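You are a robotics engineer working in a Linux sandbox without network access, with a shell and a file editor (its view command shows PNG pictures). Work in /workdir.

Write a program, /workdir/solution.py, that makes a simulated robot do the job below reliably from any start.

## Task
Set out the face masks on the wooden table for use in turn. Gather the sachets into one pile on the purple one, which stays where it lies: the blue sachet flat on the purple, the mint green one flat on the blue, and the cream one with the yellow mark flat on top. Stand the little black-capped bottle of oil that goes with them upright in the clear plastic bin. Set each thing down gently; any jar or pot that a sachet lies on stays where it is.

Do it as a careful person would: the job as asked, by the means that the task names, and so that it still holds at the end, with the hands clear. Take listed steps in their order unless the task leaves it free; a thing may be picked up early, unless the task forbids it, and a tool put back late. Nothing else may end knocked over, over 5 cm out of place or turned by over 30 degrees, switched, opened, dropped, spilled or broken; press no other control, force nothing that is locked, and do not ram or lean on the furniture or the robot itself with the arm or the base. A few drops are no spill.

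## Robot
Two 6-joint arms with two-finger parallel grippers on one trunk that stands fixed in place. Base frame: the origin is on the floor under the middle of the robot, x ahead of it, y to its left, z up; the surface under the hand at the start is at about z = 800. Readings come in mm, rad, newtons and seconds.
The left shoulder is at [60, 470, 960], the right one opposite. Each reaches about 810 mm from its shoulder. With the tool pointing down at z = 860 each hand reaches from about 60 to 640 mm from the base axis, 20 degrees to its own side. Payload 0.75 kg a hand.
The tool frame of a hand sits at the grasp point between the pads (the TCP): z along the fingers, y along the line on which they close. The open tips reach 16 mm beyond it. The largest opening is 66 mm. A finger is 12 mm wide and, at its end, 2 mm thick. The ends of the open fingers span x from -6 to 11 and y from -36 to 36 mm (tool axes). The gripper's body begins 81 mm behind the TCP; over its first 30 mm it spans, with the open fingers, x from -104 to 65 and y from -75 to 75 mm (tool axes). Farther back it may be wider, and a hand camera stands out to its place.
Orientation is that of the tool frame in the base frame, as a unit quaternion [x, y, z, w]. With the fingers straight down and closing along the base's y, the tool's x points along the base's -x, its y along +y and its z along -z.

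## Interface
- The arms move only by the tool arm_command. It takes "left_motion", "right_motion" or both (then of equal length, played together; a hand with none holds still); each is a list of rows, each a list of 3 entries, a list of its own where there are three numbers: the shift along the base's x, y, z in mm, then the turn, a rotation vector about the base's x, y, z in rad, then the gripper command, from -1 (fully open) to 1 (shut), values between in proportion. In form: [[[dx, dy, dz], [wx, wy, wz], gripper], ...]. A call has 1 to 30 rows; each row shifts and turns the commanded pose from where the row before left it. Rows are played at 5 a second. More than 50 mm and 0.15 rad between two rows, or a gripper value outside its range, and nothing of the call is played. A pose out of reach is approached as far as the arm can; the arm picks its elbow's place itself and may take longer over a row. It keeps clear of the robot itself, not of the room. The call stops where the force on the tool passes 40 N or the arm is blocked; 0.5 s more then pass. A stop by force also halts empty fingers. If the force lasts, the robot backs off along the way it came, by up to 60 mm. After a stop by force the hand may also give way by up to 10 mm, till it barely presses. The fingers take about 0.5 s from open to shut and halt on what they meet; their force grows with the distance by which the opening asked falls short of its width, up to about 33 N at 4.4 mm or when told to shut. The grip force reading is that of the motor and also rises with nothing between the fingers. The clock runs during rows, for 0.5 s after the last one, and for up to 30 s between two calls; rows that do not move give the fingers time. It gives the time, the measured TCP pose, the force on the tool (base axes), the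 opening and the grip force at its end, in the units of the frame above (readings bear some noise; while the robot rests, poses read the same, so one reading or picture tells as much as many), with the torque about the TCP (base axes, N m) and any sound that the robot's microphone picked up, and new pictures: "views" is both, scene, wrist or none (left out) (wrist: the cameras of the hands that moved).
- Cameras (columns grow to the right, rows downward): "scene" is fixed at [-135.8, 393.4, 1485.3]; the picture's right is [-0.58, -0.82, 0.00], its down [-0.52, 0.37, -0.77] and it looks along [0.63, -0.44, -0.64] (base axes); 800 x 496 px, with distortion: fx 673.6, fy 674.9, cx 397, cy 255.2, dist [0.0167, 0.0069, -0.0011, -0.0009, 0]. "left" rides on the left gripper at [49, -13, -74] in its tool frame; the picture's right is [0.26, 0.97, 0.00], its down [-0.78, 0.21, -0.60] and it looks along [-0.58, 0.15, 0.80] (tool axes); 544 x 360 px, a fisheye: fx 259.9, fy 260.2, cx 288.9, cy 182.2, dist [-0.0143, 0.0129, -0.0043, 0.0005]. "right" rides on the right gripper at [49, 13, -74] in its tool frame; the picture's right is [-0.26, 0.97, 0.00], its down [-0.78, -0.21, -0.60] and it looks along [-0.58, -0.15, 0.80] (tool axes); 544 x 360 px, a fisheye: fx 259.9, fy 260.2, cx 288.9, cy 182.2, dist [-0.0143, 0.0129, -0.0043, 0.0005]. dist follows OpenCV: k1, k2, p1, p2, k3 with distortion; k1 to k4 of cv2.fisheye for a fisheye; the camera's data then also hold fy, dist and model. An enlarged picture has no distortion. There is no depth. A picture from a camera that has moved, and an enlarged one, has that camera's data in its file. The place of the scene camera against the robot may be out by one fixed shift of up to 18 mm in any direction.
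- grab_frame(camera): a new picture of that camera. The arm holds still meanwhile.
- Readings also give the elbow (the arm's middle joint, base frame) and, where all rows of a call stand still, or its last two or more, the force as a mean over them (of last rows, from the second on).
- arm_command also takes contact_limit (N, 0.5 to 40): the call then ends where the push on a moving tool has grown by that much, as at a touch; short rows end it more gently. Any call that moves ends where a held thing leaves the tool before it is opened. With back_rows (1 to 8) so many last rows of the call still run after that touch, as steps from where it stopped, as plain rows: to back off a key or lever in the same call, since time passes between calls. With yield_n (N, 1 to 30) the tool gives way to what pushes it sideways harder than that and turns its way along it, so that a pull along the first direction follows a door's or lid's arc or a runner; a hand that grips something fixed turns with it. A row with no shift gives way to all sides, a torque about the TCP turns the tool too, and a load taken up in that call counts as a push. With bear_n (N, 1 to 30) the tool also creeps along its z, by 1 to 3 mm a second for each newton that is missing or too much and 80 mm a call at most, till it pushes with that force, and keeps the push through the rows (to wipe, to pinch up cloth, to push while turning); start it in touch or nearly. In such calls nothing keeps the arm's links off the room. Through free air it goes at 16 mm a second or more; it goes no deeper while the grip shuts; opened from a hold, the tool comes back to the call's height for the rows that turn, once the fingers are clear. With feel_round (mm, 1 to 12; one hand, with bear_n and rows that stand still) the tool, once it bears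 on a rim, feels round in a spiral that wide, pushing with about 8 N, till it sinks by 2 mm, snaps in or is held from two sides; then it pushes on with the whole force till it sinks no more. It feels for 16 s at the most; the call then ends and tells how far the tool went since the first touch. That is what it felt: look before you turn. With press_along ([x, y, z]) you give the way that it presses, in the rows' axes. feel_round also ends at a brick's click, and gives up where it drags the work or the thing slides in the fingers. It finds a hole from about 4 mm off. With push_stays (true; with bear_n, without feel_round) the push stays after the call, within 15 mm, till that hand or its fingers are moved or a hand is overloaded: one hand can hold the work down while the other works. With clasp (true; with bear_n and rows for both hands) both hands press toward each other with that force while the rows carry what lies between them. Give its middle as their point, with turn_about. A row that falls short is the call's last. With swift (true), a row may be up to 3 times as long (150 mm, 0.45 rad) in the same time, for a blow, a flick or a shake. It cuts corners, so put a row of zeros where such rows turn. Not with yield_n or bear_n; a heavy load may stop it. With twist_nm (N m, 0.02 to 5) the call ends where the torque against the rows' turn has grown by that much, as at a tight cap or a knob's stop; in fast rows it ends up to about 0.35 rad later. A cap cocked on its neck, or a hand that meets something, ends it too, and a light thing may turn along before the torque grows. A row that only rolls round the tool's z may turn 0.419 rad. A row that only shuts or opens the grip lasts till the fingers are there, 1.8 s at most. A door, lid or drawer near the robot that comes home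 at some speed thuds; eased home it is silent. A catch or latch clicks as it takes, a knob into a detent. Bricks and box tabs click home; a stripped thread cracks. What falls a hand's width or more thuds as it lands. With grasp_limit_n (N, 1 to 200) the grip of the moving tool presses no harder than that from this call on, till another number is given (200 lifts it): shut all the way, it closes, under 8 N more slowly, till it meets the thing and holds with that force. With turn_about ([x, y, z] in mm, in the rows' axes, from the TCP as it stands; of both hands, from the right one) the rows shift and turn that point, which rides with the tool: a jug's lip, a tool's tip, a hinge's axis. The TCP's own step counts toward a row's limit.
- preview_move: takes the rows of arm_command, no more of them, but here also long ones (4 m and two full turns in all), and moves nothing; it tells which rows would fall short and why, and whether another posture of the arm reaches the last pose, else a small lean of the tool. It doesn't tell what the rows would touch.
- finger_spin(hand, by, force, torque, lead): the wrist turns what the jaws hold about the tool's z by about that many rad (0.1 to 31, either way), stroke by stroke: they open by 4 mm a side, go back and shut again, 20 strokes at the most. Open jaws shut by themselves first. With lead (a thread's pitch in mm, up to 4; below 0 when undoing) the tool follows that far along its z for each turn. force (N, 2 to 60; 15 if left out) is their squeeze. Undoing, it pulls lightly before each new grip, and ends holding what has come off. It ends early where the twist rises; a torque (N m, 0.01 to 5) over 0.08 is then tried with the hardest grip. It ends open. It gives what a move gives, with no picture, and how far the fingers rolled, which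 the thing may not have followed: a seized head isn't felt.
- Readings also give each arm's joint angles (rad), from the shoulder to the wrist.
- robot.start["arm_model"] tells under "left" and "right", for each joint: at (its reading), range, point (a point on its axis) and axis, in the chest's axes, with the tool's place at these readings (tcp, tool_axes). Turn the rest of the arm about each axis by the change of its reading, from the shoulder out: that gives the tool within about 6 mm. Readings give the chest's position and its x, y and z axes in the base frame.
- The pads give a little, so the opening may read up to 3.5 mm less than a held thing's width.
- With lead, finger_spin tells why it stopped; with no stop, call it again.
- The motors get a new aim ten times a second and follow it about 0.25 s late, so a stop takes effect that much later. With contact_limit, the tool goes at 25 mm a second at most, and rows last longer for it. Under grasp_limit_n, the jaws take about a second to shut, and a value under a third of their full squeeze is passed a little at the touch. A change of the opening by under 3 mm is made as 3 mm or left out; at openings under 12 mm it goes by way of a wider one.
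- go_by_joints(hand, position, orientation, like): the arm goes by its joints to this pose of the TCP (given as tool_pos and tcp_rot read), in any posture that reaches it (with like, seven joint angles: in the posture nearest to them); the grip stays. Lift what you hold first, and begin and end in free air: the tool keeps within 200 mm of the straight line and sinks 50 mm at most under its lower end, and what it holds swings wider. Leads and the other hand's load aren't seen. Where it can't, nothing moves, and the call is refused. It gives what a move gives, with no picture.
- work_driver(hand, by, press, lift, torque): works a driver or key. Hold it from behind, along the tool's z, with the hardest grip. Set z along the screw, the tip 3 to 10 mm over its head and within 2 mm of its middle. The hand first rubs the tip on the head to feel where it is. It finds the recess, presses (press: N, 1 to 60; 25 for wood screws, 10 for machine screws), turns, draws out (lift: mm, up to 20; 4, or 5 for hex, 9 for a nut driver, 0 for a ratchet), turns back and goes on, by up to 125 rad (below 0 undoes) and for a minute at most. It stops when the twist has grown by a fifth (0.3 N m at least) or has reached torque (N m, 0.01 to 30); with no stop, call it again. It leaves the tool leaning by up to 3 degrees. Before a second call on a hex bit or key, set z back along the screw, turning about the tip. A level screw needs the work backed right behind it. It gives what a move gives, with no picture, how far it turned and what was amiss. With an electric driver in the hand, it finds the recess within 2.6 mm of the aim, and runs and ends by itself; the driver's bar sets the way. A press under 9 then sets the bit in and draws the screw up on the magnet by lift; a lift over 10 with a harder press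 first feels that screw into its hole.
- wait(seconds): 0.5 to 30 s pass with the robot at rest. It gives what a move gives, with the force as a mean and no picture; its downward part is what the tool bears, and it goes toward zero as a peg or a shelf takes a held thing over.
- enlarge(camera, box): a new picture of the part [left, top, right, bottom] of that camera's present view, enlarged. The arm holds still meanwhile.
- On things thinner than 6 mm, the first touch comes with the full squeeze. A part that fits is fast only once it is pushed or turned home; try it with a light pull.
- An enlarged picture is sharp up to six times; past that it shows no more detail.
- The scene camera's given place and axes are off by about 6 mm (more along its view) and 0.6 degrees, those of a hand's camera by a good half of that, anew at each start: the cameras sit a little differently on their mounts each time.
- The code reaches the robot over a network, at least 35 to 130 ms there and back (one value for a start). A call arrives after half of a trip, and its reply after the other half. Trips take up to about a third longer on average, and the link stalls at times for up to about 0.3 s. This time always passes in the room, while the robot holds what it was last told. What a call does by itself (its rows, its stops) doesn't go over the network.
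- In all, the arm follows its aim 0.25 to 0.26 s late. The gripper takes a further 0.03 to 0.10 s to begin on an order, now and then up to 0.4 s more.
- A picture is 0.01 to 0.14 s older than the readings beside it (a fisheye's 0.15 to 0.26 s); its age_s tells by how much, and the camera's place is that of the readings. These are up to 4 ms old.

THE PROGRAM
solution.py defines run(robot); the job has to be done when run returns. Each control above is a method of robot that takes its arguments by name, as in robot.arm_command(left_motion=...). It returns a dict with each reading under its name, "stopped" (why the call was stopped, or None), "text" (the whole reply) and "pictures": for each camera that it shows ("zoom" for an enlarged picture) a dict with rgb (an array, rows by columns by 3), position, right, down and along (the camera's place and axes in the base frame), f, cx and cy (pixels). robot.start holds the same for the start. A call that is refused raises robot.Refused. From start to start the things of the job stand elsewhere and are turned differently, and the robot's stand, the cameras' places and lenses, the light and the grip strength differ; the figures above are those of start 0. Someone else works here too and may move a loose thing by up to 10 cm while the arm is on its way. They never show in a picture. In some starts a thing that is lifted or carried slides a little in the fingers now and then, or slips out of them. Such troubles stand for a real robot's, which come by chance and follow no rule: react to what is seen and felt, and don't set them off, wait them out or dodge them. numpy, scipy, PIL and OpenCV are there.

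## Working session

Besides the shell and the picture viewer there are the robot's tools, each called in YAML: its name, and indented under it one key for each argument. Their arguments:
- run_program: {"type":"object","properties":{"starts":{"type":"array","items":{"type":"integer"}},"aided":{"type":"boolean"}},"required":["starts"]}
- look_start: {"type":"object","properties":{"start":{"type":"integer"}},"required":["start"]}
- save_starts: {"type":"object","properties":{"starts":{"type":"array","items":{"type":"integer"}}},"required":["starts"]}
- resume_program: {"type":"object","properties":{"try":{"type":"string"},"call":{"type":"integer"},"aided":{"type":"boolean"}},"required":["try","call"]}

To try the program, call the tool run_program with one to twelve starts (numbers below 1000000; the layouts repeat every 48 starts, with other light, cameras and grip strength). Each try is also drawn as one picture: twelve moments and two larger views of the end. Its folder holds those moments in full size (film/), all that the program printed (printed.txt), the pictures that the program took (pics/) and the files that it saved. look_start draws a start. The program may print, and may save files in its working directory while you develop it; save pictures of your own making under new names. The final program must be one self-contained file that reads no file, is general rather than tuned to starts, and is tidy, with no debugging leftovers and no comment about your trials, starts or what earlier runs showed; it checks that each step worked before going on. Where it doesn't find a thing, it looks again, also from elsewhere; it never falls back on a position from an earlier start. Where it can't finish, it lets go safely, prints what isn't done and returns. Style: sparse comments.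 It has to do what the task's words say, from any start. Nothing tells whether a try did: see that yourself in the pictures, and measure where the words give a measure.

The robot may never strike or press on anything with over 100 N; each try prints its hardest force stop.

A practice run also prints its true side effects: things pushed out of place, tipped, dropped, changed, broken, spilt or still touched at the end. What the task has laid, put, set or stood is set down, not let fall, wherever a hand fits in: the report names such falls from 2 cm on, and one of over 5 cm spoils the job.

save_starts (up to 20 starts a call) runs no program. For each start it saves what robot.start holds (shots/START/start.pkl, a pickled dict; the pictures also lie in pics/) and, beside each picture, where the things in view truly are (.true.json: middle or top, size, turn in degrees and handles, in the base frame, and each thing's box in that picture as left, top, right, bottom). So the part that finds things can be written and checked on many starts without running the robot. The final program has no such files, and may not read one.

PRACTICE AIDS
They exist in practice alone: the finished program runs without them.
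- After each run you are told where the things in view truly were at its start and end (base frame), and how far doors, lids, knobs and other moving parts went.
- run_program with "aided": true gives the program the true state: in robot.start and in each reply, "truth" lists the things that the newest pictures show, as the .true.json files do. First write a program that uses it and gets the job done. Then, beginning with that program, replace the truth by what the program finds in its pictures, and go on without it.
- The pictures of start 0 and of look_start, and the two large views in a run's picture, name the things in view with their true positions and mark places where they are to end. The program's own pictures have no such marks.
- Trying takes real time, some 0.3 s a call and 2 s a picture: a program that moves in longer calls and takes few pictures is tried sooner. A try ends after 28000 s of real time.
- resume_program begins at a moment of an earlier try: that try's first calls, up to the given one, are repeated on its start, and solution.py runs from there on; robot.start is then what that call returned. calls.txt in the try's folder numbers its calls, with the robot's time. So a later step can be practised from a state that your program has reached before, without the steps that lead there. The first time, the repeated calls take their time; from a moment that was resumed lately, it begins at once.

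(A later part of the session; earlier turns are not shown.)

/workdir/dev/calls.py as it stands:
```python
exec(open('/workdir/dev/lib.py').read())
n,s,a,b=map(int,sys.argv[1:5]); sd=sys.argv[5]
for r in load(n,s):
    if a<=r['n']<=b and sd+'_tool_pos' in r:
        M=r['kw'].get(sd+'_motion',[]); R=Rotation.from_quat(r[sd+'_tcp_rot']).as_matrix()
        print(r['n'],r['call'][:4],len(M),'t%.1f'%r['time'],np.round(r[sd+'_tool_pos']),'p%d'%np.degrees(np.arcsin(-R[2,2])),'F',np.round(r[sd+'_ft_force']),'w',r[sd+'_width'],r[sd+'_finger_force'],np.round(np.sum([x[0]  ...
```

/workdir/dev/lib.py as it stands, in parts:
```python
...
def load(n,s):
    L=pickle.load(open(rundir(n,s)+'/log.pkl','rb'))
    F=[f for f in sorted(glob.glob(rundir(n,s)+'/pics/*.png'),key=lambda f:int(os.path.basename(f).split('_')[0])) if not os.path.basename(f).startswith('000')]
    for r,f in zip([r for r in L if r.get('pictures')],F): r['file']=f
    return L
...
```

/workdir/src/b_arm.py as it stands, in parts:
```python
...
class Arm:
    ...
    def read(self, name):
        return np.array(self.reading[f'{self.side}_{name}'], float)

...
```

run_program:
  starts: [192,240,288,243,248,210,211,214,216,226,230,235]

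```text
start 192: the program ran to its end; ended at 325 s after 180 calls; force stops 0; side effects: none; picture: runs/036_start192/film.png
truly, at the start (base frame, mm): oil dropper bottle middle [400.0, 64.0, 840.0], turned -90.0 degrees; clear organiser bin top [521.0, -115.0, 803.0], turned -176.0 degrees; face mask sachet middle [370.0, -76.0, 897.0], turned -90.0 degrees; face mask sachet middle [520.0, 162.0, 802.0], turned 95.0 degrees; face mask sachet middle [580.0, 274.0, 855.0], turned -90.0 degrees; face mask sachet middle [380.0, 204.0, 855.0], turned -90.0 degrees; cotton bud pot middle [370.0, -76.0, 847.0], turned -90.0 degrees; lid middle [400.0, 64.0, 874.0], turned -90.0 degrees; clear organiser bin middle [521.0, -115.0, 837.0], turned -176.0 degrees; clay mask jar middle [380.0, 204.0, 825.0], turned -90.0 degrees; face cream jar middle [580.0, 274.0, 825.0], turned -90.0 degrees
truly, at the end (base frame, mm): oil dropper bottle middle [524.0, -111.0, 843.0], turned -139.0 degrees; clear organiser bin top [521.0, -115.0, 803.0], turned -176.0 degrees; face mask sachet middle [537.0, 128.0, 806.0]; face mask sachet middle [520.0, 162.0, 802.0], turned 95.0 degrees; face mask sachet middle [538.0, 140.0, 810.0]; face mask sachet middle [534.0, 153.0, 815.0]; lid middle [380.0, 203.0, 848.0], turned -90.0 degrees
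views 6
bl lu f102 p20 w1.3/2 w2.1/0 >+6 p67/68 s0 o32 (5 -2 t10) 
mi lu f114 p20 w1.7/0 w1.7/2 >-75 p47/48 s0 o12 (1 -2 t3) 
cr lu f102 p20 w2.1/1 w1.1/2 >-74 p38/68 s0 (-1 5 t16) 
bottle r p72 w31.0 w31.0 dz0 Done: the sachets are piled and the bottle stands in the bin.
M244

start 240: the program ran to its end; ended at 1127 s after 571 calls; force stops 0; side effects: oil bottle tipped; mask honey on the floor; cream jar/cap on the floor; picture: runs/036_start240/film.png
truly, at the start (base frame, mm): oil dropper bottle middle [400.0, 64.0, 840.0], turned -90.0 degrees; clear organiser bin top [521.0, -115.0, 803.0], turned -176.0 degrees; face mask sachet middle [370.0, -76.0, 897.0], turned -90.0 degrees; face mask sachet middle [520.0, 162.0, 802.0], turned 96.0 degrees; face mask sachet middle [580.0, 274.0, 855.0], turned -90.0 degrees; face mask sachet middle [380.0, 204.0, 855.0], turned -90.0 degrees; cotton bud pot middle [370.0, -76.0, 847.0], turned -90.0 degrees; lid middle [400.0, 64.0, 874.0], turned -90.0 degrees; clay mask jar middle [380.0, 204.0, 825.0], turned -90.0 degrees; clear organiser bin middle [521.0, -115.0, 837.0], turned -176.0 degrees; face cream jar middle [580.0, 274.0, 825.0], turned -90.0 degrees
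truly, at the end (base frame, mm): oil dropper bottle middle [330.0, -40.0, 816.0], turned 99.0 degrees; clear organiser bin top [521.0, -115.0, 803.0], turned -176.0 degrees; face mask sachet middle [551.0, 151.0, 806.0]; face mask sachet middle [524.0, 161.0, 803.0]; face mask sachet middle [559.0, 165.0, 810.0]; face mask sachet middle [184.0, 263.0, 10.0]; dial middle [-50.0, -720.0, 868.0], turned to 0.0 degrees (shut 0.0, open 355.0)
truly, parts that move: dial turns from 0 (shut) to 355 (open) degrees: 0 at the start, 0 to 0 on the way, 0 at the end
views 5
bl ld f0 p20 w2.1/3 Tnan >+46 p67/68 s45 o20 (4 -5 t0) 
mi lu f114 p20 w1.4/1 w1.8/1 >-64 p47/48 s0 o20 (-4 -1 t8) 
cr lu f102 p20 w1.0/29 w0.7/0 >-73 p38/68 s0 o12 <cr0.00?122>Setback: the cream sachet is not to be seen
@184 Setback: the cream sachet is not to be seen
@250 Setback: the cream sachet is not to be seen
@313 Setback: the cream sachet is not to be seen
@374 Setback: the bottle is not to be seen standing
@423 Setback: the bottle is not to be seen standing
@472 Setback: the bottle is not to be seen standing
@521 Setback: the bottle is not to be seen standing
@570 Not done: the cream sachet is not on the pile; the bottle does not stand in the bin
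M253

start 288: the program ran to its end; ended at 318 s after 175 calls; force stops 0; side effects: none; picture: runs/036_start288/film.png
truly, at the start (base frame, mm): oil dropper bottle middle [400.0, 64.0, 840.0], turned -90.0 degrees; clear organiser bin top [521.0, -115.0, 803.0], turned -176.0 degrees; face mask sachet middle [370.0, -76.0, 897.0], turned -90.0 degrees; face mask sachet middle [520.0, 162.0, 802.0], turned 96.0 degrees; face mask sachet middle [580.0, 274.0, 855.0], turned -90.0 degrees; face mask sachet middle [380.0, 204.0, 855.0], turned -90.0 degrees; cotton bud pot middle [370.0, -76.0, 847.0], turned -90.0 degrees; lid middle [400.0, 64.0, 874.0], turned -90.0 degrees; clear organiser bin middle [521.0, -115.0, 837.0], turned -176.0 degrees; clay mask jar middle [380.0, 204.0, 825.0], turned -90.0 degrees
truly, at the end (base frame, mm): oil dropper bottle middle [523.0, -112.0, 843.0], turned -140.0 degrees; clear organiser bin top [521.0, -115.0, 803.0], turned -176.0 degrees; face mask sachet middle [537.0, 149.0, 807.0]; face mask sachet middle [520.0, 162.0, 802.0], turned 96.0 degrees; face mask sachet middle [546.0, 163.0, 811.0]; face mask sachet middle [533.0, 167.0, 815.0]; lid middle [380.0, 204.0, 848.0], turned -90.0 degrees
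truly, parts that move: dial turns from 0 (shut) to 355 (open) degrees: 0 at the start, 0 to 0 on the way, 0 at the end
views 5
bl ld f0 p20 w1.8/1 Tnan >+47 p67/68 s45 o20 (-6 -2 t2) 
mi lu f114 p20 w1.2/0 w1.6/0 >-64 p38/39 s0 o20 (1 -2 t4) 
cr lu f102 p20 w1.8/1 w2.5/0 >-73 p38/68 s0 (-5 1 t9) 
bottle r p72 w30.8 w30.8 dz-1 Done: the sachets are piled and the bottle stands in the bin.
M244

start 243: the program ran to its end; ended at 338 s after 185 calls; force stops 0; side effects: none; picture: runs/036_start243/film.png
truly, at the start (base frame, mm): oil dropper bottle middle [350.0, 66.0, 840.0], turned -90.0 degrees; clear organiser bin top [451.0, -131.0, 803.0], turned 4.0 degrees; face mask sachet middle [320.0, -74.0, 897.0], turned -90.0 degrees; face mask sachet middle [555.0, 116.0, 802.0], turned -172.0 degrees; face mask sachet middle [530.0, 276.0, 855.0], turned -90.0 degrees; face mask sachet middle [330.0, 206.0, 855.0], turned -90.0 degrees; cotton bud pot middle [320.0, -74.0, 847.0], turned -90.0 degrees; lid middle [350.0, 66.0, 874.0], turned -90.0 degrees; clear organiser bin middle [451.0, -131.0, 837.0], turned 4.0 degrees; clay mask jar middle [330.0, 206.0, 825.0], turned -90.0 degrees
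truly, at the end (base frame, mm): oil dropper bottle middle [456.0, -130.0, 843.0], turned -140.0 degrees; clear organiser bin top [451.0, -131.0, 803.0], turned 4.0 degrees; face mask sachet middle [553.0, 116.0, 807.0]; face mask sachet middle [555.0, 116.0, 802.0], turned -172.0 degrees; face mask sachet middle [556.0, 113.0, 811.0]; face mask sachet middle [556.0, 108.0, 815.0]; lid middle [330.0, 201.0, 848.0], turned -90.0 degrees; lid middle [530.0, 272.0, 848.0], turned -89.0 degrees
views 6
bl ld f0 p20 w2.0/3 Tnan >+24 p47/48 s0 (-3 2 t1) 
mi lu f90 p20 w1.4/0 w1.0/1 >+4 p57/58 s0 (0 -3 t3) 
cr lu f90 p20 w1.9/0 w1.0/1 >-6 p57/58 s0 (0 -6 t3) 
bottle r p72 w30.9 w30.9 dz-3 Done: the sachets are piled and the bottle stands in the bin.
M246

start 248: the program ran to its end; ended at 335 s after 179 calls; force stops 0; side effects: none; picture: runs/036_start248/film.png
truly, at the start (base frame, mm): oil dropper bottle middle [400.0, 119.0, 840.0], turned -90.0 degrees; clear organiser bin top [524.0, -116.0, 803.0], turned -4.0 degrees; face mask sachet middle [370.0, -21.0, 897.0], turned -90.0 degrees; face mask sachet middle [595.0, 160.0, 802.0], turned -164.0 degrees; face mask sachet middle [580.0, 329.0, 855.0], turned -90.0 degrees; face mask sachet middle [380.0, 259.0, 855.0], turned -90.0 degrees; cotton bud pot middle [370.0, -21.0, 847.0], turned -90.0 degrees; lid middle [400.0, 119.0, 874.0], turned -90.0 degrees; clear organiser bin middle [524.0, -116.0, 837.0], turned -4.0 degrees; clay mask jar middle [380.0, 259.0, 825.0], turned -90.0 degrees
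truly, at the end (base frame, mm): oil dropper bottle middle [523.0, -91.0, 843.0], turned -68.0 degrees; clear organiser bin top [524.0, -116.0, 803.0], turned -4.0 degrees; face mask sachet middle [605.0, 156.0, 807.0]; face mask sachet middle [595.0, 160.0, 802.0], turned -164.0 degrees; face mask sachet middle [604.0, 155.0, 811.0]; face mask sachet middle [602.0, 150.0, 815.0]; lid middle [380.0, 257.0, 848.0], turned -90.0 degrees; clay mask jar middle [380.0, 257.0, 825.0], turned -90.0 degrees; lid middle [580.0, 326.0, 848.0], turned -90.0 degrees
truly, parts that move: dial turns from 0 (shut) to 355 (open) degrees: 0 at the start, 0 to 0 on the way, 0 at the end
views 5
bl lu f102 p20 w1.7/0 w1.7/1 >-1 p57/58 s0 (10 -4 t7) 
mi lu f90 p20 w1.1/0 w2.0/4 >-1 p57/58 s0 (0 -3 t-5) 
cr lu f90 p20 w2.0/4 w1.4/1 >-11 p57/58 s0 (5 -7 t-1) 
bottle r p60 w30.8 w30.8 dz-3 Done: the sachets are piled and the bottle stands in the bin.
M241

start 210: the program ran to its end; ended at 325 s after 179 calls; force stops 0; side effects: none; picture: runs/036_start210/film.png
truly, at the start (base frame, mm): oil dropper bottle middle [400.0, 103.0, 840.0], turned -90.0 degrees; clear organiser bin top [527.0, -132.0, 803.0], turned -163.0 degrees; face mask sachet middle [370.0, -37.0, 897.0], turned -90.0 degrees; face mask sachet middle [607.0, 97.0, 802.0], turned -87.0 degrees; face mask sachet middle [580.0, 313.0, 855.0], turned -90.0 degrees; face mask sachet middle [380.0, 243.0, 855.0], turned -90.0 degrees; cotton bud pot middle [370.0, -37.0, 847.0], turned -90.0 degrees; lid middle [400.0, 103.0, 874.0], turned -90.0 degrees; clay mask jar middle [380.0, 243.0, 825.0], turned -90.0 degrees; clear organiser bin middle [527.0, -132.0, 837.0], turned -163.0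 degrees
truly, at the end (base frame, mm): oil dropper bottle middle [530.0, -129.0, 843.0], turned -128.0 degrees; clear organiser bin top [527.0, -132.0, 803.0], turned -163.0 degrees; face mask sachet middle [618.0, 90.0, 807.0]; face mask sachet middle [607.0, 97.0, 802.0], turned -87.0 degrees; face mask sachet middle [611.0, 101.0, 811.0]; face mask sachet middle [613.0, 102.0, 815.0]; lid middle [380.0, 243.0, 848.0], turned -90.0 degrees; clay mask jar middle [380.0, 243.0, 825.0], turned -90.0 degrees; lid middle [580.0, 312.0, 848.0], turned -90.0 degrees
views 5
bl lu f102 p20 w1.9/1 w1.9/1 >-14 p47/48 s0 o12 (-1 -4 t1) 
mi lu f90 p20 w2.3/0 w1.9/0 >-64 p47/48 s0 (-5 0 t-2) 
cr lu f90 p20 w1.5/1 w1.5/0 >-64 p47/48 s0 (-5 5 t2) 
bottle r p60 w30.8 w30.8 dz0 Done: the sachets are piled and the bottle stands in the bin.
M243

start 211: the program ran to its end; ended at 365 s after 208 calls; force stops 0; side effects: none; picture: runs/036_start211/film.png
truly, at the start (base frame, mm): oil dropper bottle middle [308.0, -60.0, 840.0], turned -90.0 degrees; clear organiser bin top [433.0, -241.0, 803.0], turned -5.0 degrees; face mask sachet middle [278.0, -200.0, 897.0], turned -90.0 degrees; face mask sachet middle [565.0, -23.0, 802.0], turned -54.0 degrees; face mask sachet middle [488.0, 150.0, 855.0], turned -90.0 degrees; face mask sachet middle [288.0, 80.0, 855.0], turned -90.0 degrees; lid middle [288.0, 80.0, 848.0], turned -90.0 degrees; lid middle [308.0, -60.0, 874.0], turned -90.0 degrees; cotton bud pot middle [278.0, -200.0, 847.0], turned -90.0 degrees; clay mask jar middle [288.0, 80.0, 825.0], turned -90.0 degrees; clear organiser bin middle [433.0, -241.0, 837.0], turned -5.0 degrees; face cream jar middle [488.0, 150.0, 825.0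], turned -90.0 degrees
truly, at the end (base frame, mm): oil dropper bottle middle [434.0, -240.0, 843.0], turned -133.0 degrees; clear organiser bin top [433.0, -241.0, 803.0], turned -5.0 degrees; face mask sachet middle [573.0, -44.0, 807.0]; face mask sachet middle [565.0, -23.0, 802.0], turned -54.0 degrees; face mask sachet middle [555.0, -24.0, 811.0]; face mask sachet middle [557.0, -25.0, 815.0]; lid middle [434.0, -240.0, 877.0], turned -133.0 degrees; cotton bud pot middle [278.0, -200.0, 847.0], turned -90.0 degrees; clear organiser bin middle [433.0, -241.0, 837.0], turned -5.0 degrees
views 12
bl rd f0 p20 w2.4/0 >+1 p38/39 s0 (-3 -13 t-12) 
mi lu f90 p20 w1.9/2 w1.9/1 >-34 p47/48 s20 (-16 1 t-1) 
cr lu f90 p20 w0.8/22 w1.9/1 >-34 p47/48 s0 (-4 -3 t-2) 
bottle r p85 w31.1 w31.1 dz-3 Done: the sachets are piled and the bottle stands in the bin.
M263

start 214: the program ran to its end; ended at 340 s after 183 calls; force stops 0; side effects: none; picture: runs/036_start214/film.png
truly, at the start (base frame, mm): oil dropper bottle middle [336.0, -10.0, 840.0], turned -90.0 degrees; clear organiser bin top [517.0, -173.0, 803.0], turned 11.0 degrees; face mask sachet middle [306.0, -150.0, 897.0], turned -90.0 degrees; face mask sachet middle [575.0, 52.0, 802.0], turned -58.0 degrees; face mask sachet middle [516.0, 200.0, 855.0], turned -90.0 degrees; face mask sachet middle [316.0, 130.0, 855.0], turned -90.0 degrees; cotton bud pot middle [306.0, -150.0, 847.0], turned -90.0 degrees; lid middle [336.0, -10.0, 874.0], turned -90.0 degrees; clay mask jar middle [316.0, 130.0, 825.0], turned -90.0 degrees; clear organiser bin middle [517.0, -173.0, 837.0], turned 11.0 degrees; face cream jar middle [516.0, 200.0, 825.0], turned -90.0 degrees
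truly, at the end (base frame, mm): oil dropper bottle middle [517.0, -172.0, 843.0], turned -116.0 degrees; clear organiser bin top [517.0, -173.0, 803.0], turned 11.0 degrees; face mask sachet middle [584.0, 23.0, 807.0]; face mask sachet middle [575.0, 52.0, 802.0], turned -58.0 degrees; face mask sachet middle [577.0, 44.0, 811.0]; face mask sachet middle [572.0, 47.0, 815.0]
truly, parts that move: dial turns from 0 (shut) to 355 (open) degrees: 0 at the start, 0 to 0 on the way, 0 at the end
views 6
bl ru f90 p20 <bl0.00?27>Setback: the blue sachet is not where it was
@27 
bl rd f0 p20 w1.7/1 >+15 p38/39 s20 (-2 -15 t-19) 
mi lu f90 p20 w1.4/1 w1.2/0 >-60 p57/58 s20 (-1 -3 t3) 
cr lu f90 p20 <cr0.45?102>w1.9/1 w1.9/1 >-20 p47/48 s0 (-6 -2 t-1) 
bottle r p85 w31.2 w31.2 dz-4 Done: the sachets are piled and the bottle stands in the bin.
M246

start 216: the program ran to its end; ended at 313 s after 180 calls; force stops 0; side effects: none; picture: runs/036_start216/film.png
truly, at the start (base frame, mm): oil dropper bottle middle [350.0, 19.0, 840.0], turned -90.0 degrees; clear organiser bin top [468.0, -307.0, 803.0], turned -83.0 degrees; face mask sachet middle [320.0, -121.0, 897.0], turned -90.0 degrees; face mask sachet middle [551.0, 80.0, 802.0], turned 62.0 degrees; face mask sachet middle [530.0, 229.0, 855.0], turned -90.0 degrees; face mask sachet middle [330.0, 159.0, 855.0], turned -90.0 degrees; lid middle [350.0, 19.0, 874.0], turned -90.0 degrees; clay mask jar middle [330.0, 159.0, 825.0], turned -90.0 degrees; cotton bud pot middle [320.0, -121.0, 847.0], turned -90.0 degrees; face cream jar middle [530.0, 229.0, 825.0], turned -90.0 degrees; clear organiser bin middle [468.0, -307.0, 837.0], turned -83.0 degrees
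truly, at the end (base frame, mm): oil dropper bottle middle [466.0, -306.0, 843.0], turned -68.0 degrees; clear organiser bin top [468.0, -307.0, 803.0], turned -83.0 degrees; face mask sachet middle [549.0, 79.0, 807.0]; face mask sachet middle [551.0, 80.0, 802.0], turned 62.0 degrees; face mask sachet middle [544.0, 84.0, 811.0]; face mask sachet middle [544.0, 86.0, 815.0]; lid middle [466.0, -306.0, 877.0], turned -68.0 degrees; clear organiser bin middle [468.0, -307.0, 837.0], turned -83.0 degrees
views 5
bl ru f90 p20 w1.8/1 w1.8/0 >+68 p38/39 s0 (0 5 t3) 
mi lu f90 p20 w1.0/1 w1.4/1 >-49 p57/58 s0 (-6 -2 t-1) 
cr lu f90 p20 w1.4/1 w1.8/1 >-49 p57/58 s0 (-9 0 t-3) 
bottle r p85 w31.1 w30.8 dz-4 Done: the sachets are piled and the bottle stands in the bin.
M244

start 226: the program ran to its end; ended at 486 s after 258 calls; force stops 0; side effects: oil bottle tipped; oil bottle was dropped, not set down; oil dropper bottle was let fall 6 cm into its place; picture: runs/036_start226/film.png
truly, at the start (base frame, mm): oil dropper bottle middle [450.0, 121.0, 840.0], turned -90.0 degrees; clear organiser bin top [562.0, -64.0, 803.0], turned 0.0 degrees; face mask sachet middle [420.0, -19.0, 897.0], turned -90.0 degrees; face mask sachet middle [605.0, 156.0, 802.0], turned -53.0 degrees; face mask sachet middle [630.0, 331.0, 855.0], turned -90.0 degrees; face mask sachet middle [430.0, 261.0, 855.0], turned -90.0 degrees; cotton bud pot middle [420.0, -19.0, 847.0], turned -90.0 degrees; lid middle [450.0, 121.0, 874.0], turned -90.0 degrees; clay mask jar middle [430.0, 261.0, 825.0], turned -90.0 degrees; clear organiser bin middle [562.0, -64.0, 837.0], turned 0.0 degrees; face cream jar middle [630.0, 331.0, 825.0], turned -90.0 degrees
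truly, at the end (base frame, mm): oil dropper bottle middle [504.0, 83.0, 816.0], turned 62.0 degrees; clear organiser bin top [563.0, -66.0, 803.0], turned 0.0 degrees; face mask sachet middle [617.0, 142.0, 807.0]; face mask sachet middle [604.0, 157.0, 802.0], turned -52.0 degrees; face mask sachet middle [610.0, 152.0, 811.0]; face mask sachet middle [603.0, 155.0, 815.0]; lid middle [430.0, 259.0, 848.0], turned -90.0 degrees; dial middle [0.0, -720.0, 868.0], turned to 0.0 degrees (shut 0.0, open 355.0); clay mask jar middle [430.0, 259.0, 825.0], turned -90.0 degrees; kitchen timer middle [0.0, -720.0, 837.0], turned -170.0 degrees
truly, parts that move: dial turns from 0 (shut) to 355 (open) degrees: 0 at the start, 0 to 0 on the way, 0 at the end
views 5
bl lu f102 p20 w1.9/1 w1.9/0 >-50 p57/58 s0 o12 (10 -8 t1) 
mi lu f102 p20 w1.9/1 w1.9/3 ~77 >-70 p47/48 s0 (-1 0 t8) 
cr lu f90 p20 w1.6/0 w1.6/1 >-60 p38/39 s0 (-4 -3 t-4) 
bottle l p85 Setback: the left arm stopped: stopped in row 6 (left hand): the held thing left the tool; the commanded pose is now the measured one
@158 
bottle l p72 Setback: the left arm stopped: stopped in row 18 (left hand): the held thing left the tool; the commanded pose is now the measured one
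@193 
bottle l p60 Setback: the bottle is not where it was
@220 
bottle l p85 Setback: the fingers are not well round the bottle
@254 Not done: the bottle does not stand in the bin
M247

start 230: the program ran to its end; ended at 303 s after 176 calls; force stops 0; side effects: none; picture: runs/036_start230/film.png
truly, at the start (base frame, mm): oil dropper bottle middle [400.0, 63.0, 840.0], turned -90.0 degrees; clear organiser bin top [529.0, -134.0, 803.0], turned -173.0 degrees; face mask sachet middle [370.0, -77.0, 897.0], turned -90.0 degrees; face mask sachet middle [583.0, 86.0, 802.0], turned -52.0 degrees; face mask sachet middle [580.0, 273.0, 855.0], turned -90.0 degrees; face mask sachet middle [380.0, 203.0, 855.0], turned -90.0 degrees; cotton bud pot middle [370.0, -77.0, 847.0], turned -90.0 degrees; lid middle [400.0, 63.0, 874.0], turned -90.0 degrees; clay mask jar middle [380.0, 203.0, 825.0], turned -90.0 degrees; clear organiser bin middle [529.0, -134.0, 837.0], turned -173.0 degrees
truly, at the end (base frame, mm): oil dropper bottle middle [533.0, -129.0, 843.0], turned -125.0 degrees; clear organiser bin top [529.0, -134.0, 803.0], turned -173.0 degrees; face mask sachet middle [585.0, 72.0, 807.0]; face mask sachet middle [583.0, 86.0, 802.0], turned -52.0 degrees; face mask sachet middle [586.0, 79.0, 811.0]; face mask sachet middle [584.0, 77.0, 815.0]; lid middle [380.0, 203.0, 848.0], turned -90.0 degrees
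truly, parts that move: dial turns from 0 (shut) to 355 (open) degrees: 0 at the start, 0 to 0 on the way, 0 at the end
views 5
bl lu f102 p20 w1.9/4 w1.9/0 >-47 p57/58 s0 (10 -7 t-2) 
mi lu f90 p20 w1.4/0 w1.9/0 >-67 p38/39 s0 (0 2 t-1) 
cr lu f90 p20 w1.9/0 w1.9/0 >-57 p38/39 s0 (3 -4 t-3) 
bottle r p72 w30.8 w30.8 dz2 Done: the sachets are piled and the bottle stands in the bin.
M245

start 235: the program ran to its end; ended at 403 s after 222 calls; force stops 0; side effects: none; picture: runs/036_start235/film.png
truly, at the start (base frame, mm): oil dropper bottle middle [450.0, 121.0, 840.0], turned -90.0 degrees; face mask sachet middle [420.0, -19.0, 897.0], turned -90.0 degrees; face mask sachet middle [646.0, 169.0, 802.0], turned -170.0 degrees; face mask sachet middle [630.0, 331.0, 855.0], turned -90.0 degrees; face mask sachet middle [430.0, 261.0, 855.0], turned -90.0 degrees; clay mask jar middle [430.0, 261.0, 825.0], turned -90.0 degrees; cotton bud pot middle [420.0, -19.0, 847.0], turned -90.0 degrees; lid middle [450.0, 121.0, 874.0], turned -90.0 degrees; face cream jar middle [630.0, 331.0, 825.0], turned -90.0 degrees; clear organiser bin middle [592.0, -66.0, 837.0], turned -177.0 degrees
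truly, at the end (base frame, mm): oil dropper bottle middle [594.0, -91.0, 843.0], turned -93.0 degrees; clear organiser bin top [592.0, -66.0, 803.0], turned -177.0 degrees; face mask sachet middle [645.0, 158.0, 807.0]; face mask sachet middle [646.0, 169.0, 802.0], turned -170.0 degrees; face mask sachet middle [644.0, 163.0, 811.0]; face mask sachet middle [647.0, 163.0, 815.0]; lid middle [430.0, 259.0, 848.0], turned -90.0 degrees; clay mask jar middle [430.0, 259.0, 825.0], turned -90.0 degrees; dial middle [0.0, -770.0, 868.0], turned to 0.0 degrees (shut 0.0, open 355.0)
truly, parts that move: dial turns from 0 (shut) to 355 (open) degrees: 0 at the start, 0 to 0 on the way, 0 at the end
views 5
bl lu f102 p20 w1.6/0 w1.9/1 >+3 p57/58 s0 o13 (8 -18 t-13) 
mi lu f102 p20 w1.9/1 w1.9/1 >-57 p47/48 s0 (0 -4 t0) 
cr lu f90 p20 w0.9/21 ~108 w2.5/0 >-7 p47/48 s0 (1 -1 t3) 
bottle l p85 w30.4 w30.4 dz-2 
bottle r p60 w30.1 w30.1 dz-0 Done: the sachets are piled and the bottle stands in the bin.
M246
```

```bash
cd /workdir; python dev/calls.py 36 240 92 124 left | cut -c1-150; python dev/seepics.py 36 240 94 97 101 110 113 116
```

```text
93 arm_ 6 t191.7 [370. 287. 871.] p20 F [-4.  2.  6.] w 45.1 0.0 [  5.  -7. -59.] 
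94 wait 0 t192.8 [371. 287. 870.] p20 F [-3.  2.  5.] w 45.1 0.0  
96 arm_ 4 t194.4 [374. 256. 868.] p20 F [-9.  4.  6.] w 45.1 0.1 [  7. -31.  -1.] 
97 arm_ 1 t195.2 [376. 255. 868.] p20 F [-10.   3.   6.] w 45.1 0.0 [ 1. -0.  0.] 
98 arm_ 5 t196.8 [377. 261. 882.] p20 F [  8.   0. -11.] w 14.0 0.1 [-2.  6. 21.] 
99 arm_ 1 t198.5 [377. 261. 882.] p20 F [ 7. -2. -8.] w 1.0 29.1 [0. 0. 0.] 
100 wait 0 t199.6 [377. 261. 882.] p20 F [ 7. -2. -8.] w 1.0 29.1  
101 arm_ 5 t201.7 [373. 278. 878.] p20 F [ 2. -2.  5.] w 1.0 29.7 [ -6.  18. -14.] 
102 arm_ 9 t204.1 [377. 256. 865.] p20 F [-9.  1.  5.] w 46.2 0.1 [  8. -23. -11.]  heard: pop
103 arm_ 6 t205.9 [377. 261. 883.] p20 F [ 10.  -1. -10.] w 14.3 0.0 [-3.  5. 25.] 
104 arm_ 1 t206.8 [377. 260. 883.] p20 F [10. -1. -9.] w 0.7 0.0 [0. 0. 0.]  heard: thud
105 wait 0 t207.9 [377. 260. 883.] p20 F [ 10.  -1. -10.] w 0.7 0.1  
106 arm_ 25 t213.6 [ 377.  229. 1039.] p68 F [ 0. -1. -8.] w 0.7 0.1 [ -2. -33. 165.] 
107 wait 0 t214.6 [ 377.  228. 1040.] p68 F [ 2. -2. -8.] w 0.7 0.1  
109 arm_ 11 t217.7 [ 524.  136. 1039.] p66 F [-22.  13. -10.] w 0.7 0.0 [148. -93. -10.] 
110 wait 0 t218.7 [ 524.  136. 1039.] p66 F [-20.  13.  -9.] w 0.7 0.1  
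112 arm_ 5 t220.6 [540. 126. 989.] p66 F [ 4. -2.  7.] w 0.7 0.0 [ 16.  -9. -56.] 
113 wait 0 t221.7 [540. 126. 988.] p66 F [ 3. -2.  5.] w 0.7 0.1  
115 arm_ 28 t228.2 [524. 206. 855.] p37 F [ 3. -1.  5.] w 0.7 0.1 [ -17.   80. -134.] 
116 arm_ 1 t229.0 [522. 205. 854.] p37 F [4. 1. 4.] w 0.7 0.0 [-2. -2. -1.] 
117 arm_ 2 t230.0 [523. 197. 863.] p37 F [ 0.  2. -8.] w 24.5 0.0 [  9. -10.  34.] 
118 arm_ 8 t232.2 [512. 233. 850.] p37 F [14. -5. -8.] w 24.5 0.1 [-14.  39. -18.] 
119 arm_ 11 t235.0 [ 505.  250. 1003.] p36 F [ 0. -1. -8.] w 24.5 0.0 [ -9.  18. 156.] 
120 arm_ 13 t238.3 [ 487.  213. 1026.] p75 F [-15.   9.  -7.] w 66.1 0.1 [-18. -40.   5.] 
121 wait 0 t239.4 [ 487.  213. 1026.] p75 F [-15.  10.  -7.] w 66.1 0.1  
123 arm_ 4 t241.2 [ 468.  234. 1097.] p75 F [-1. -1. -8.] w 66.1 0.0 [-25.  26.  87.] 
124 wait 0 t242.3 [ 468.  234. 1098.] p75 F [ 0. -1. -8.] w 66.1 0.1  
[6, 9, 12, 16, 19, 23, 26, 29, 37, 41, 44, 52, 55, 58, 61, 73, 76, 79, 86, 89, 92, 95, 108, 111, 114, 122, 125, 128, 132, 136, 139, 143, 146, 149, 153, 156, 159, 163, 166, 169, 173, 176, 180, 184, 187, 191, 194, 198, 202, 206, 210, 214, 217, 221, 225, 229, 232, 235, 239, 243, 246, 250, 253, 257, 260, 264, 268, 272, 275, 278, 281, 285, 289, 293, 296, 299, 303, 307, 310, 313, 317, 321, 325, 328, 331, 335, 338, 341, 345, 348, 351, 355, 358, 361, 364, 367, 370, 374, 378, 381, 384, 387, 391, 394, 397, 400, 403, 406, 409, 412, 415, 419, 423, 427, 430, 433, 436, 440, 443, 446, 449, 452, 455, 458, 461, 464, 468, 472, 476, 479, 482, 485, 489, 492, 495, 498, 501, 504, 507, 510, 513, 517, 521, 525, 528, 531, 534, 538, 541, 544, 547, 550, 553, 556, 559, 562, 566, 570]Traceback (most recent call last):
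  File "/workdir/dev/seepics.py", line 16, in <module>
    show([drawn_on(*shot_at(n,s,L,i),str(L[i]['n'])) for i in I if L[i]['n'] in want],'a',cols=3,scale=.9)
    ~~~~^^^^^^^^^^^^^^^^^^^^^^^^^^^^^^^^^^^^^^^^^^^^^^^^^^^^^^^^^^^^^^^^^^^^^^^^^^^^^^^^^^^^^^^^^^^^^^^^^^
  File "<string>", line 22, in show
ValueError: max() iterable argument is empty
```

View /workdir/runs/036_start240/film.png

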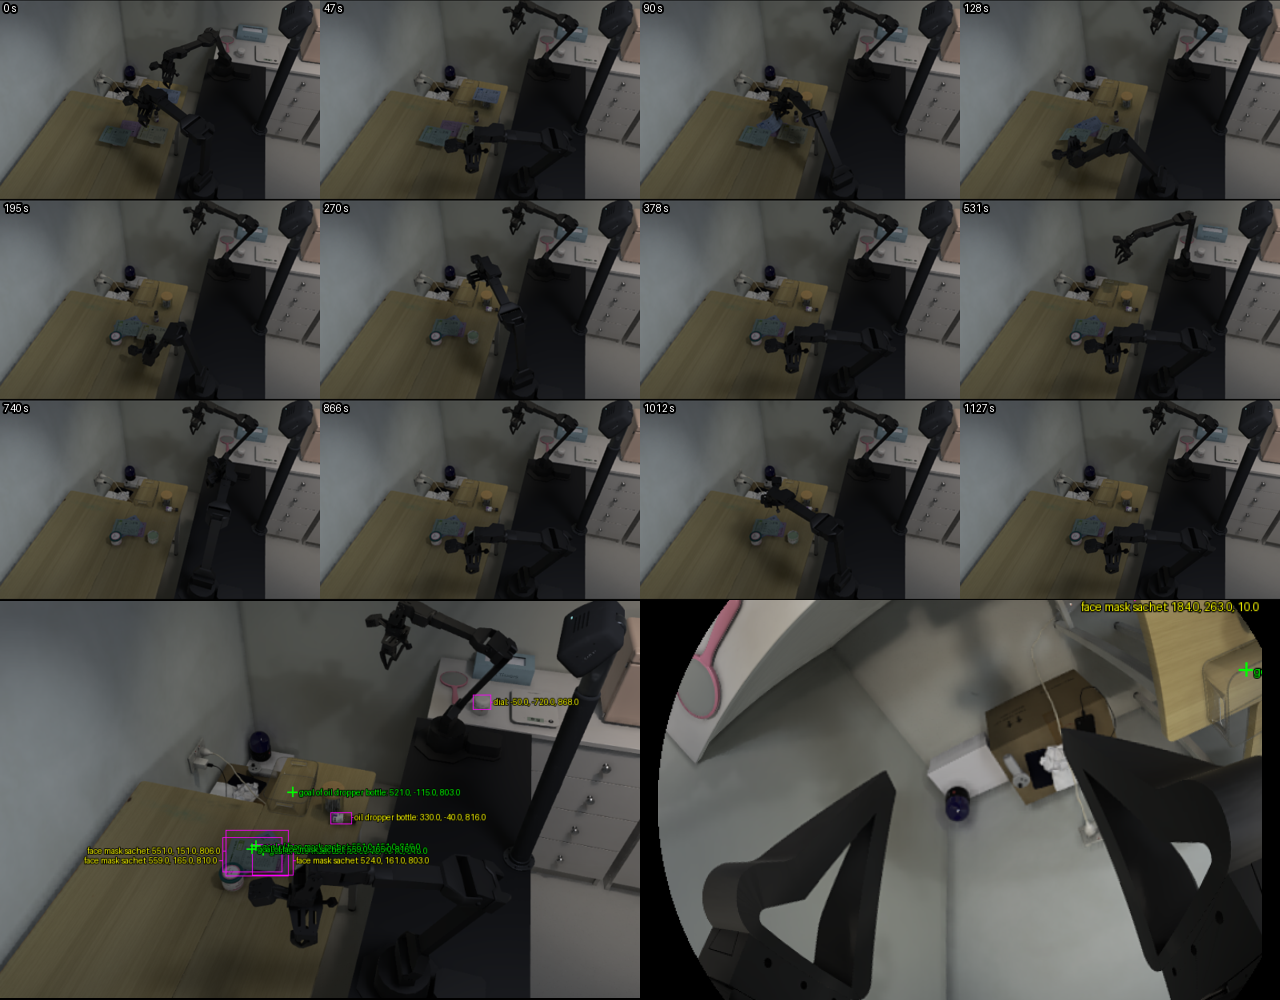

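```bash
cd /workdir; python dev/calls.py 36 226 146 160 left | cut -c1-150;  python dev/calls.py 36 226 182 194 left | cut -c1-150; python dev/seepics.py 36 226 146 149 152 163 184 187 >/dev/null; grep -l "pop" runs/03*/calls.txt | head; cat > /tmp/t.py <<'E'
exec(open('/workdir/dev/lib.py').read())
import re
for d in sorted(glob.glob('/workdir/runs/0[23]*/log.pkl')):
    L=pickle.load(open(d,'rb')); h=[(r['n'],re.search(r'heard: *(.*)',r['text'])[1]) for r in L if 'text' in r and 'heard' in r['text']]
    if h: print(d[14:-8],h)
E
python /tmp/t.py | cut -c1-150
```

```text
147 arm_ 0 t258.9 [ 286.  539. 1104.] p80 F [ 4.  1. -0.] w 66.0 0.0  
148 arm_ 13 t262.6 [445. 128. 997.] p84 F [-16.  13.  -6.] w 57.0 0.2 [ 162. -412. -106.] 
149 wait 0 t263.6 [445. 128. 997.] p84 F [-13.  14.  -5.] w 57.0 0.1  
151 arm_ 11 t266.7 [444. 126. 912.] p85 F [ 3. -1.  6.] w 57.0 0.0 [ -2.  -1. -90.] 
152 wait 0 t267.8 [444. 126. 911.] p85 F [ 2. -2.  6.] w 57.0 0.1  
154 arm_ 11 t270.9 [449. 122. 826.] p85 F [ 2. -2.  5.] w 57.0 0.1 [  6.  -3. -85.] 
155 arm_ 4 t272.4 [448. 123. 824.] p85 F [-3.  4.  4.] w 37.9 0.1 [0. 0. 0.] 
156 arm_ 4 t274.0 [448. 123. 823.] p85 F [-8.  7.  2.] w 30.1 32.6 [0. 0. 0.] 
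157 wait 0 t275.1 [448. 123. 823.] p85 F [-8.  6.  2.] w 30.1 33.1  
158 arm_ 18 t277.1 [450. 122. 871.] p84 F [ 4. -4.  2.] w 0.0 25.6 [  1.   0. 186.] stopped in row 6 (left hand): the held thing left the tool; the co
159 arm_ 4 t278.7 [451. 122. 871.] p84 F [ 0. -0. -1.] w 13.9 0.1 [0. 0. 0.] 
160 arm_ 12 t281.6 [446. 126. 924.] p86 F [ 0. -1. -9.] w 13.9 0.0 [-5.  4. 70.] 
183 arm_ 9 t335.3 [466. 109. 993.] p73 F [-13.  10.  -3.] w 57.0 0.2 [  66.   -2. -116.] 
184 wait 0 t336.4 [466. 109. 993.] p73 F [-12.   8.  -2.] w 57.0 0.0  
186 arm_ 11 t339.4 [482. 102. 909.] p73 F [ 3. -0.  6.] w 57.0 0.0 [ 14.  -7. -88.] 
187 wait 0 t340.5 [482. 102. 908.] p73 F [ 2. -0.  6.] w 57.0 0.0  
189 arm_ 11 t343.5 [486.  88. 829.] p73 F [-14.  12.   3.] w 57.0 0.1 [  8. -16. -76.] 
190 arm_ 4 t345.0 [486.  86. 828.] p72 F [-8.  7.  3.] w 37.9 0.1 [0. 0. 0.] 
191 arm_ 4 t346.6 [486.  86. 828.] p72 F [-9.  7.  3.] w 30.0 32.4 [0. 0. 0.] 
192 wait 0 t347.6 [486.  86. 828.] p72 F [-8.  6.  3.] w 30.0 32.8  
193 arm_ 18 t352.2 [489.  88. 981.] p73 F [ 2. -3.  1.] w 0.0 24.8 [ -0.   6. 178.] stopped in row 18 (left hand): the held thing left the tool; the c
194 go_b 0 t353.1 [487.  90. 993.] p73 F [-20.  16.  -7.] w 0.0 24.7  
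036_start226 [(193, 'thud, thud')]
036_start240 [(102, 'pop'), (104, 'thud')]
```

View /workdir/view/a.png

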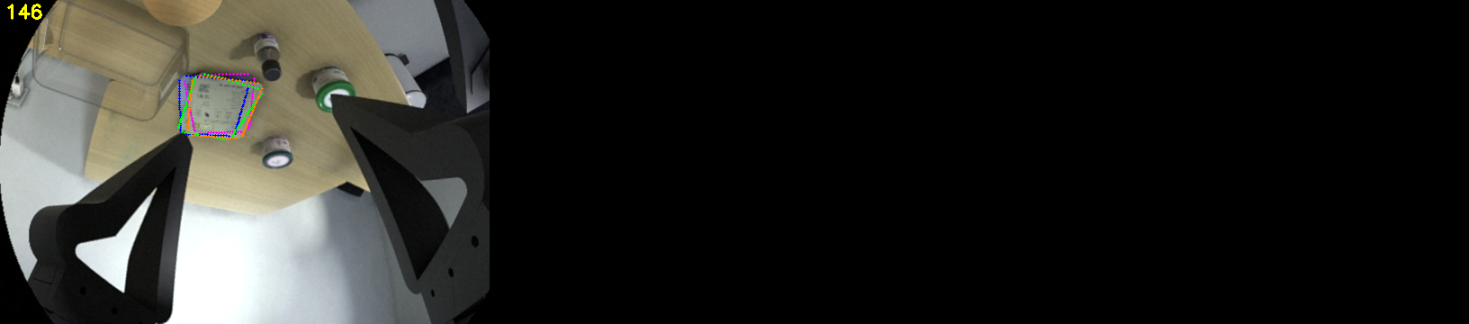

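```bash
cd /workdir; python dev/seepics.py 36 226 150 153 185 188 > /tmp/o; python - <<'E'
import ast
print([n for n in ast.literal_eval(open('/tmp/o').read()) if n>140])
E
python dev/calls.py 36 226 194 258 left | grep -v wait | grep -E "w [0-3]|stop|heard" | cut -c1-150
```

```text
[143, 146, 150, 153, 165, 169, 172, 175, 179, 182, 185, 188, 197, 200, 204, 207, 211, 214, 217, 220, 226, 230, 233, 236, 240, 243, 246, 249]
194 go_b 0 t353.1 [487.  90. 993.] p73 F [-20.  16.  -7.] w 0.0 24.7  
251 arm_ 4 t470.3 [452. 114. 823.] p85 F [ 4. -3.  5.] w 37.8 0.1 [0. 0. 0.] 
252 arm_ 4 t471.7 [451. 113. 822.] p85 F [-2.  1.  3.] w 0.0 22.3 [0. 0. 0.] 
```

View /workdir/view/a.png

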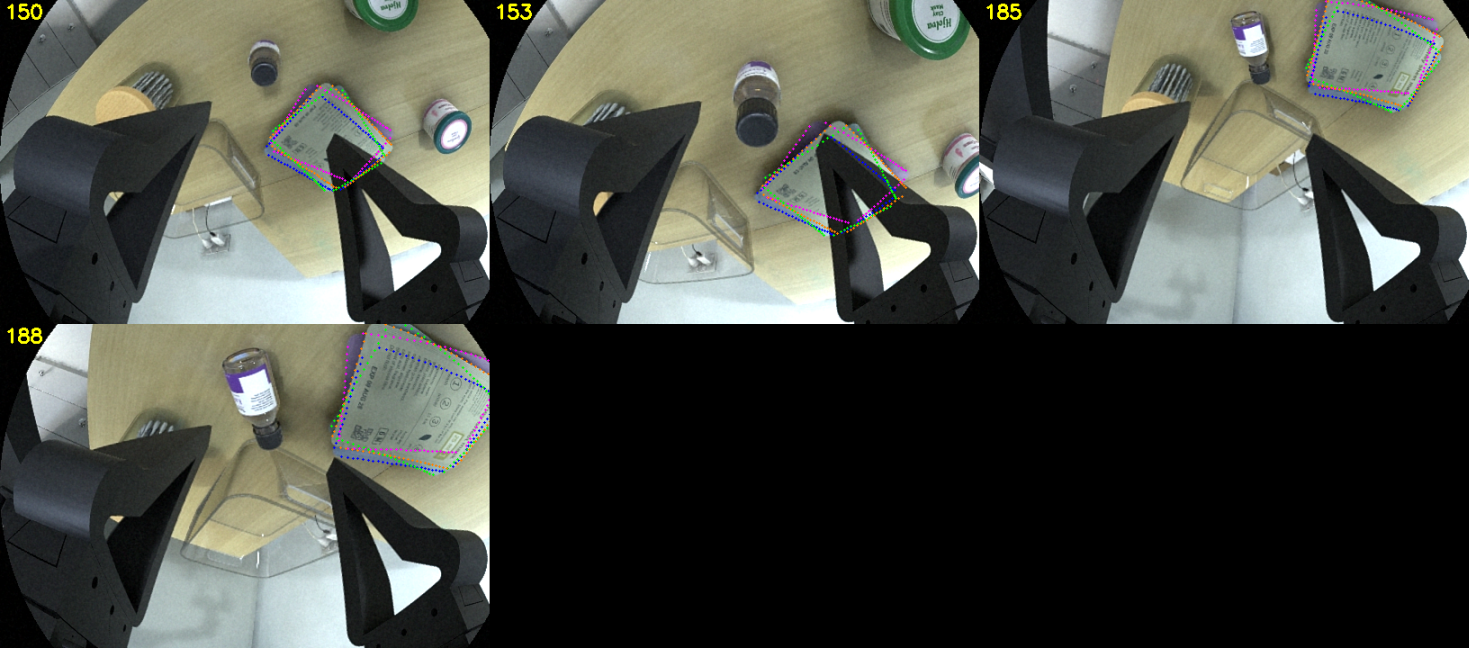

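```bash
cd /workdir; cat > solution.py <<'E'
def run(robot):
    robot.wait(seconds=3)
    r=robot.grab_frame(camera='left'); r=robot.grab_frame(camera='scene')
    print([(t['name'],t.get('centre')) for t in r.get('truth',[]) if 'bottle' in t['name'] or 'lid' in t['name']])
E
sed -n 156,160p runs/036_start226/calls.txt; sed -n 100,104p runs/036_start240/calls.txt
```

```text
156 274.0 s arm_command
157 275.1 s wait
158 277.1 s arm_command
159 278.7 s arm_command
160 281.6 s arm_command
100 199.6 s wait
101 201.7 s arm_command
102 204.1 s arm_command
103 205.9 s arm_command
104 206.8 s arm_command
```

resume_program:
  try: "036_start226"
  call: 158
  aided: true

```text
start 226: the program ran to its end; ended at 281 s after 3 calls; force stops 0; side effects: oil bottle tipped; picture: runs/037_start226/film.png
truly, at the start (base frame, mm): oil dropper bottle middle [450.0, 121.0, 840.0], turned -90.0 degrees; clear organiser bin top [562.0, -64.0, 803.0], turned 0.0 degrees; face mask sachet middle [420.0, -19.0, 897.0], turned -90.0 degrees; face mask sachet middle [605.0, 156.0, 802.0], turned -53.0 degrees; face mask sachet middle [630.0, 331.0, 855.0], turned -90.0 degrees; face mask sachet middle [430.0, 261.0, 855.0], turned -90.0 degrees; cotton bud pot middle [420.0, -19.0, 847.0], turned -90.0 degrees; lid middle [450.0, 121.0, 874.0], turned -90.0 degrees; clay mask jar middle [430.0, 261.0, 825.0], turned -90.0 degrees; clear organiser bin middle [562.0, -64.0, 837.0], turned 0.0 degrees; face cream jar middle [630.0, 331.0, 825.0], turned -90.0 degrees
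truly, at the end (base frame, mm): oil dropper bottle middle [482.0, 72.0, 816.0], turned -135.0 degrees; clear organiser bin top [562.0, -64.0, 803.0], turned 0.0 degrees; face mask sachet middle [617.0, 142.0, 807.0]; face mask sachet middle [604.0, 157.0, 802.0], turned -52.0 degrees; face mask sachet middle [610.0, 152.0, 811.0]; face mask sachet middle [603.0, 155.0, 815.0]; lid middle [507.0, 48.0, 816.0], turned -135.0 degrees; lid middle [430.0, 259.0, 848.0], turned -90.0 degrees; clay mask jar middle [430.0, 259.0, 825.0], turned -90.0 degrees; cotton bud pot middle [420.0, -22.0, 847.0], turned -89.0 degrees; clear organiser bin middle [562.0, -64.0, 837.0], turned 0.0 degrees; lid middle [630.0, 331.0, 848.0], turned -90.0 degrees; face cream jar middle [630.0, 331.0, 825.0], turned -90.0 degrees; dial middle [0.0, -720.0, 868.0], turned to 0.0 degrees (shut 0.0, open 355.0); kitchen timer middle [0.0, -720.0, 837.0], turned -170.0 degrees
truly, parts that move: dial turns from 0 (shut) to 355 (open) degrees: 0 at the start, 0 to 0 on the way, 0 at the end
[('oil dropper bottle', [482.0, 72.0, 816.0]), ('lid', [507.0, 48.0, 816.0]), ('lid', [430.0, 259.0, 848.0]), ('lid', [630.0, 331.0, 848.0])]
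```

resume_program:
  try: "036_start240"
  call: 101
  aided: true

```text
start 240: the program ran to its end; ended at 206 s after 3 calls; force stops 0; side effects: mask honey is still touched; picture: runs/038_start240/film.png
truly, at the start (base frame, mm): oil dropper bottle middle [400.0, 64.0, 840.0], turned -90.0 degrees; clear organiser bin top [521.0, -115.0, 803.0], turned -176.0 degrees; face mask sachet middle [370.0, -76.0, 897.0], turned -90.0 degrees; face mask sachet middle [520.0, 162.0, 802.0], turned 96.0 degrees; face mask sachet middle [580.0, 274.0, 855.0], turned -90.0 degrees; face mask sachet middle [380.0, 204.0, 855.0], turned -90.0 degrees; cotton bud pot middle [370.0, -76.0, 847.0], turned -90.0 degrees; lid middle [400.0, 64.0, 874.0], turned -90.0 degrees; clay mask jar middle [380.0, 204.0, 825.0], turned -90.0 degrees; clear organiser bin middle [521.0, -115.0, 837.0], turned -176.0 degrees; face cream jar middle [580.0, 274.0, 825.0], turned -90.0 degrees
truly, at the end (base frame, mm): oil dropper bottle middle [400.0, 64.0, 840.0], turned -90.0 degrees; clear organiser bin top [521.0, -115.0, 803.0], turned -176.0 degrees; face mask sachet middle [548.0, 153.0, 807.0]; face mask sachet middle [520.0, 162.0, 802.0], turned 96.0 degrees; face mask sachet middle [550.0, 170.0, 811.0]; face mask sachet middle [345.0, 215.0, 860.0]; lid middle [380.0, 204.0, 848.0], turned -90.0 degrees; clay mask jar middle [380.0, 204.0, 825.0], turned -90.0 degrees; lid middle [400.0, 64.0, 874.0], turned -90.0 degrees; lid middle [580.0, 273.0, 848.0], turned -90.0 degrees; face cream jar middle [580.0, 273.0, 825.0], turned -90.0 degrees; cotton bud pot middle [370.0, -76.0, 847.0], turned -90.0 degrees; clear organiser bin middle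 [521.0, -115.0, 837.0], turned -176.0 degrees; dial middle [-50.0, -720.0, 868.0], turned to 0.0 degrees (shut 0.0, open 355.0)
truly, parts that move: dial turns from 0 (shut) to 355 (open) degrees: 0 at the start, 0 to 0 on the way, 0 at the end
[('oil dropper bottle', [400.0, 64.0, 840.0]), ('lid', [380.0, 204.0, 848.0]), ('lid', [400.0, 64.0, 874.0]), ('lid', [580.0, 273.0, 848.0])]
```

```bash
cd /workdir; cat > solution.py <<'E'
def run(robot):
    def g(*os):
        r=robot.arm_command(left_motion=[[[0,0,0],[0,0,0],1-o/33] for o in os]); print(os,'w%.1f/%d t%.1f'%(r['left_width'],r['left_finger_force'],r['time']),end=' ')
    def see():
        r=robot.grab_frame(camera='left'); print([t.get('centre') for t in r.get('truth',[]) if 'sachet' in t['name'] and t.get('centre',[0,0,0])[2]>830])
    see()
    for seq in [(1.6,),(1.6,),(1.6,),(8,5,1.6),(8,5,1.6),(5,1.6),(5,1.6),(2.2,),(2.2,),(1.2,),(1.2,)]:
        g(*seq); r=robot.wait(seconds=1.); print('w%.1f/%d'%(r['left_width'],r['left_finger_force']),end=' '); see(); g(14)
E
```

```text
(no output)
```

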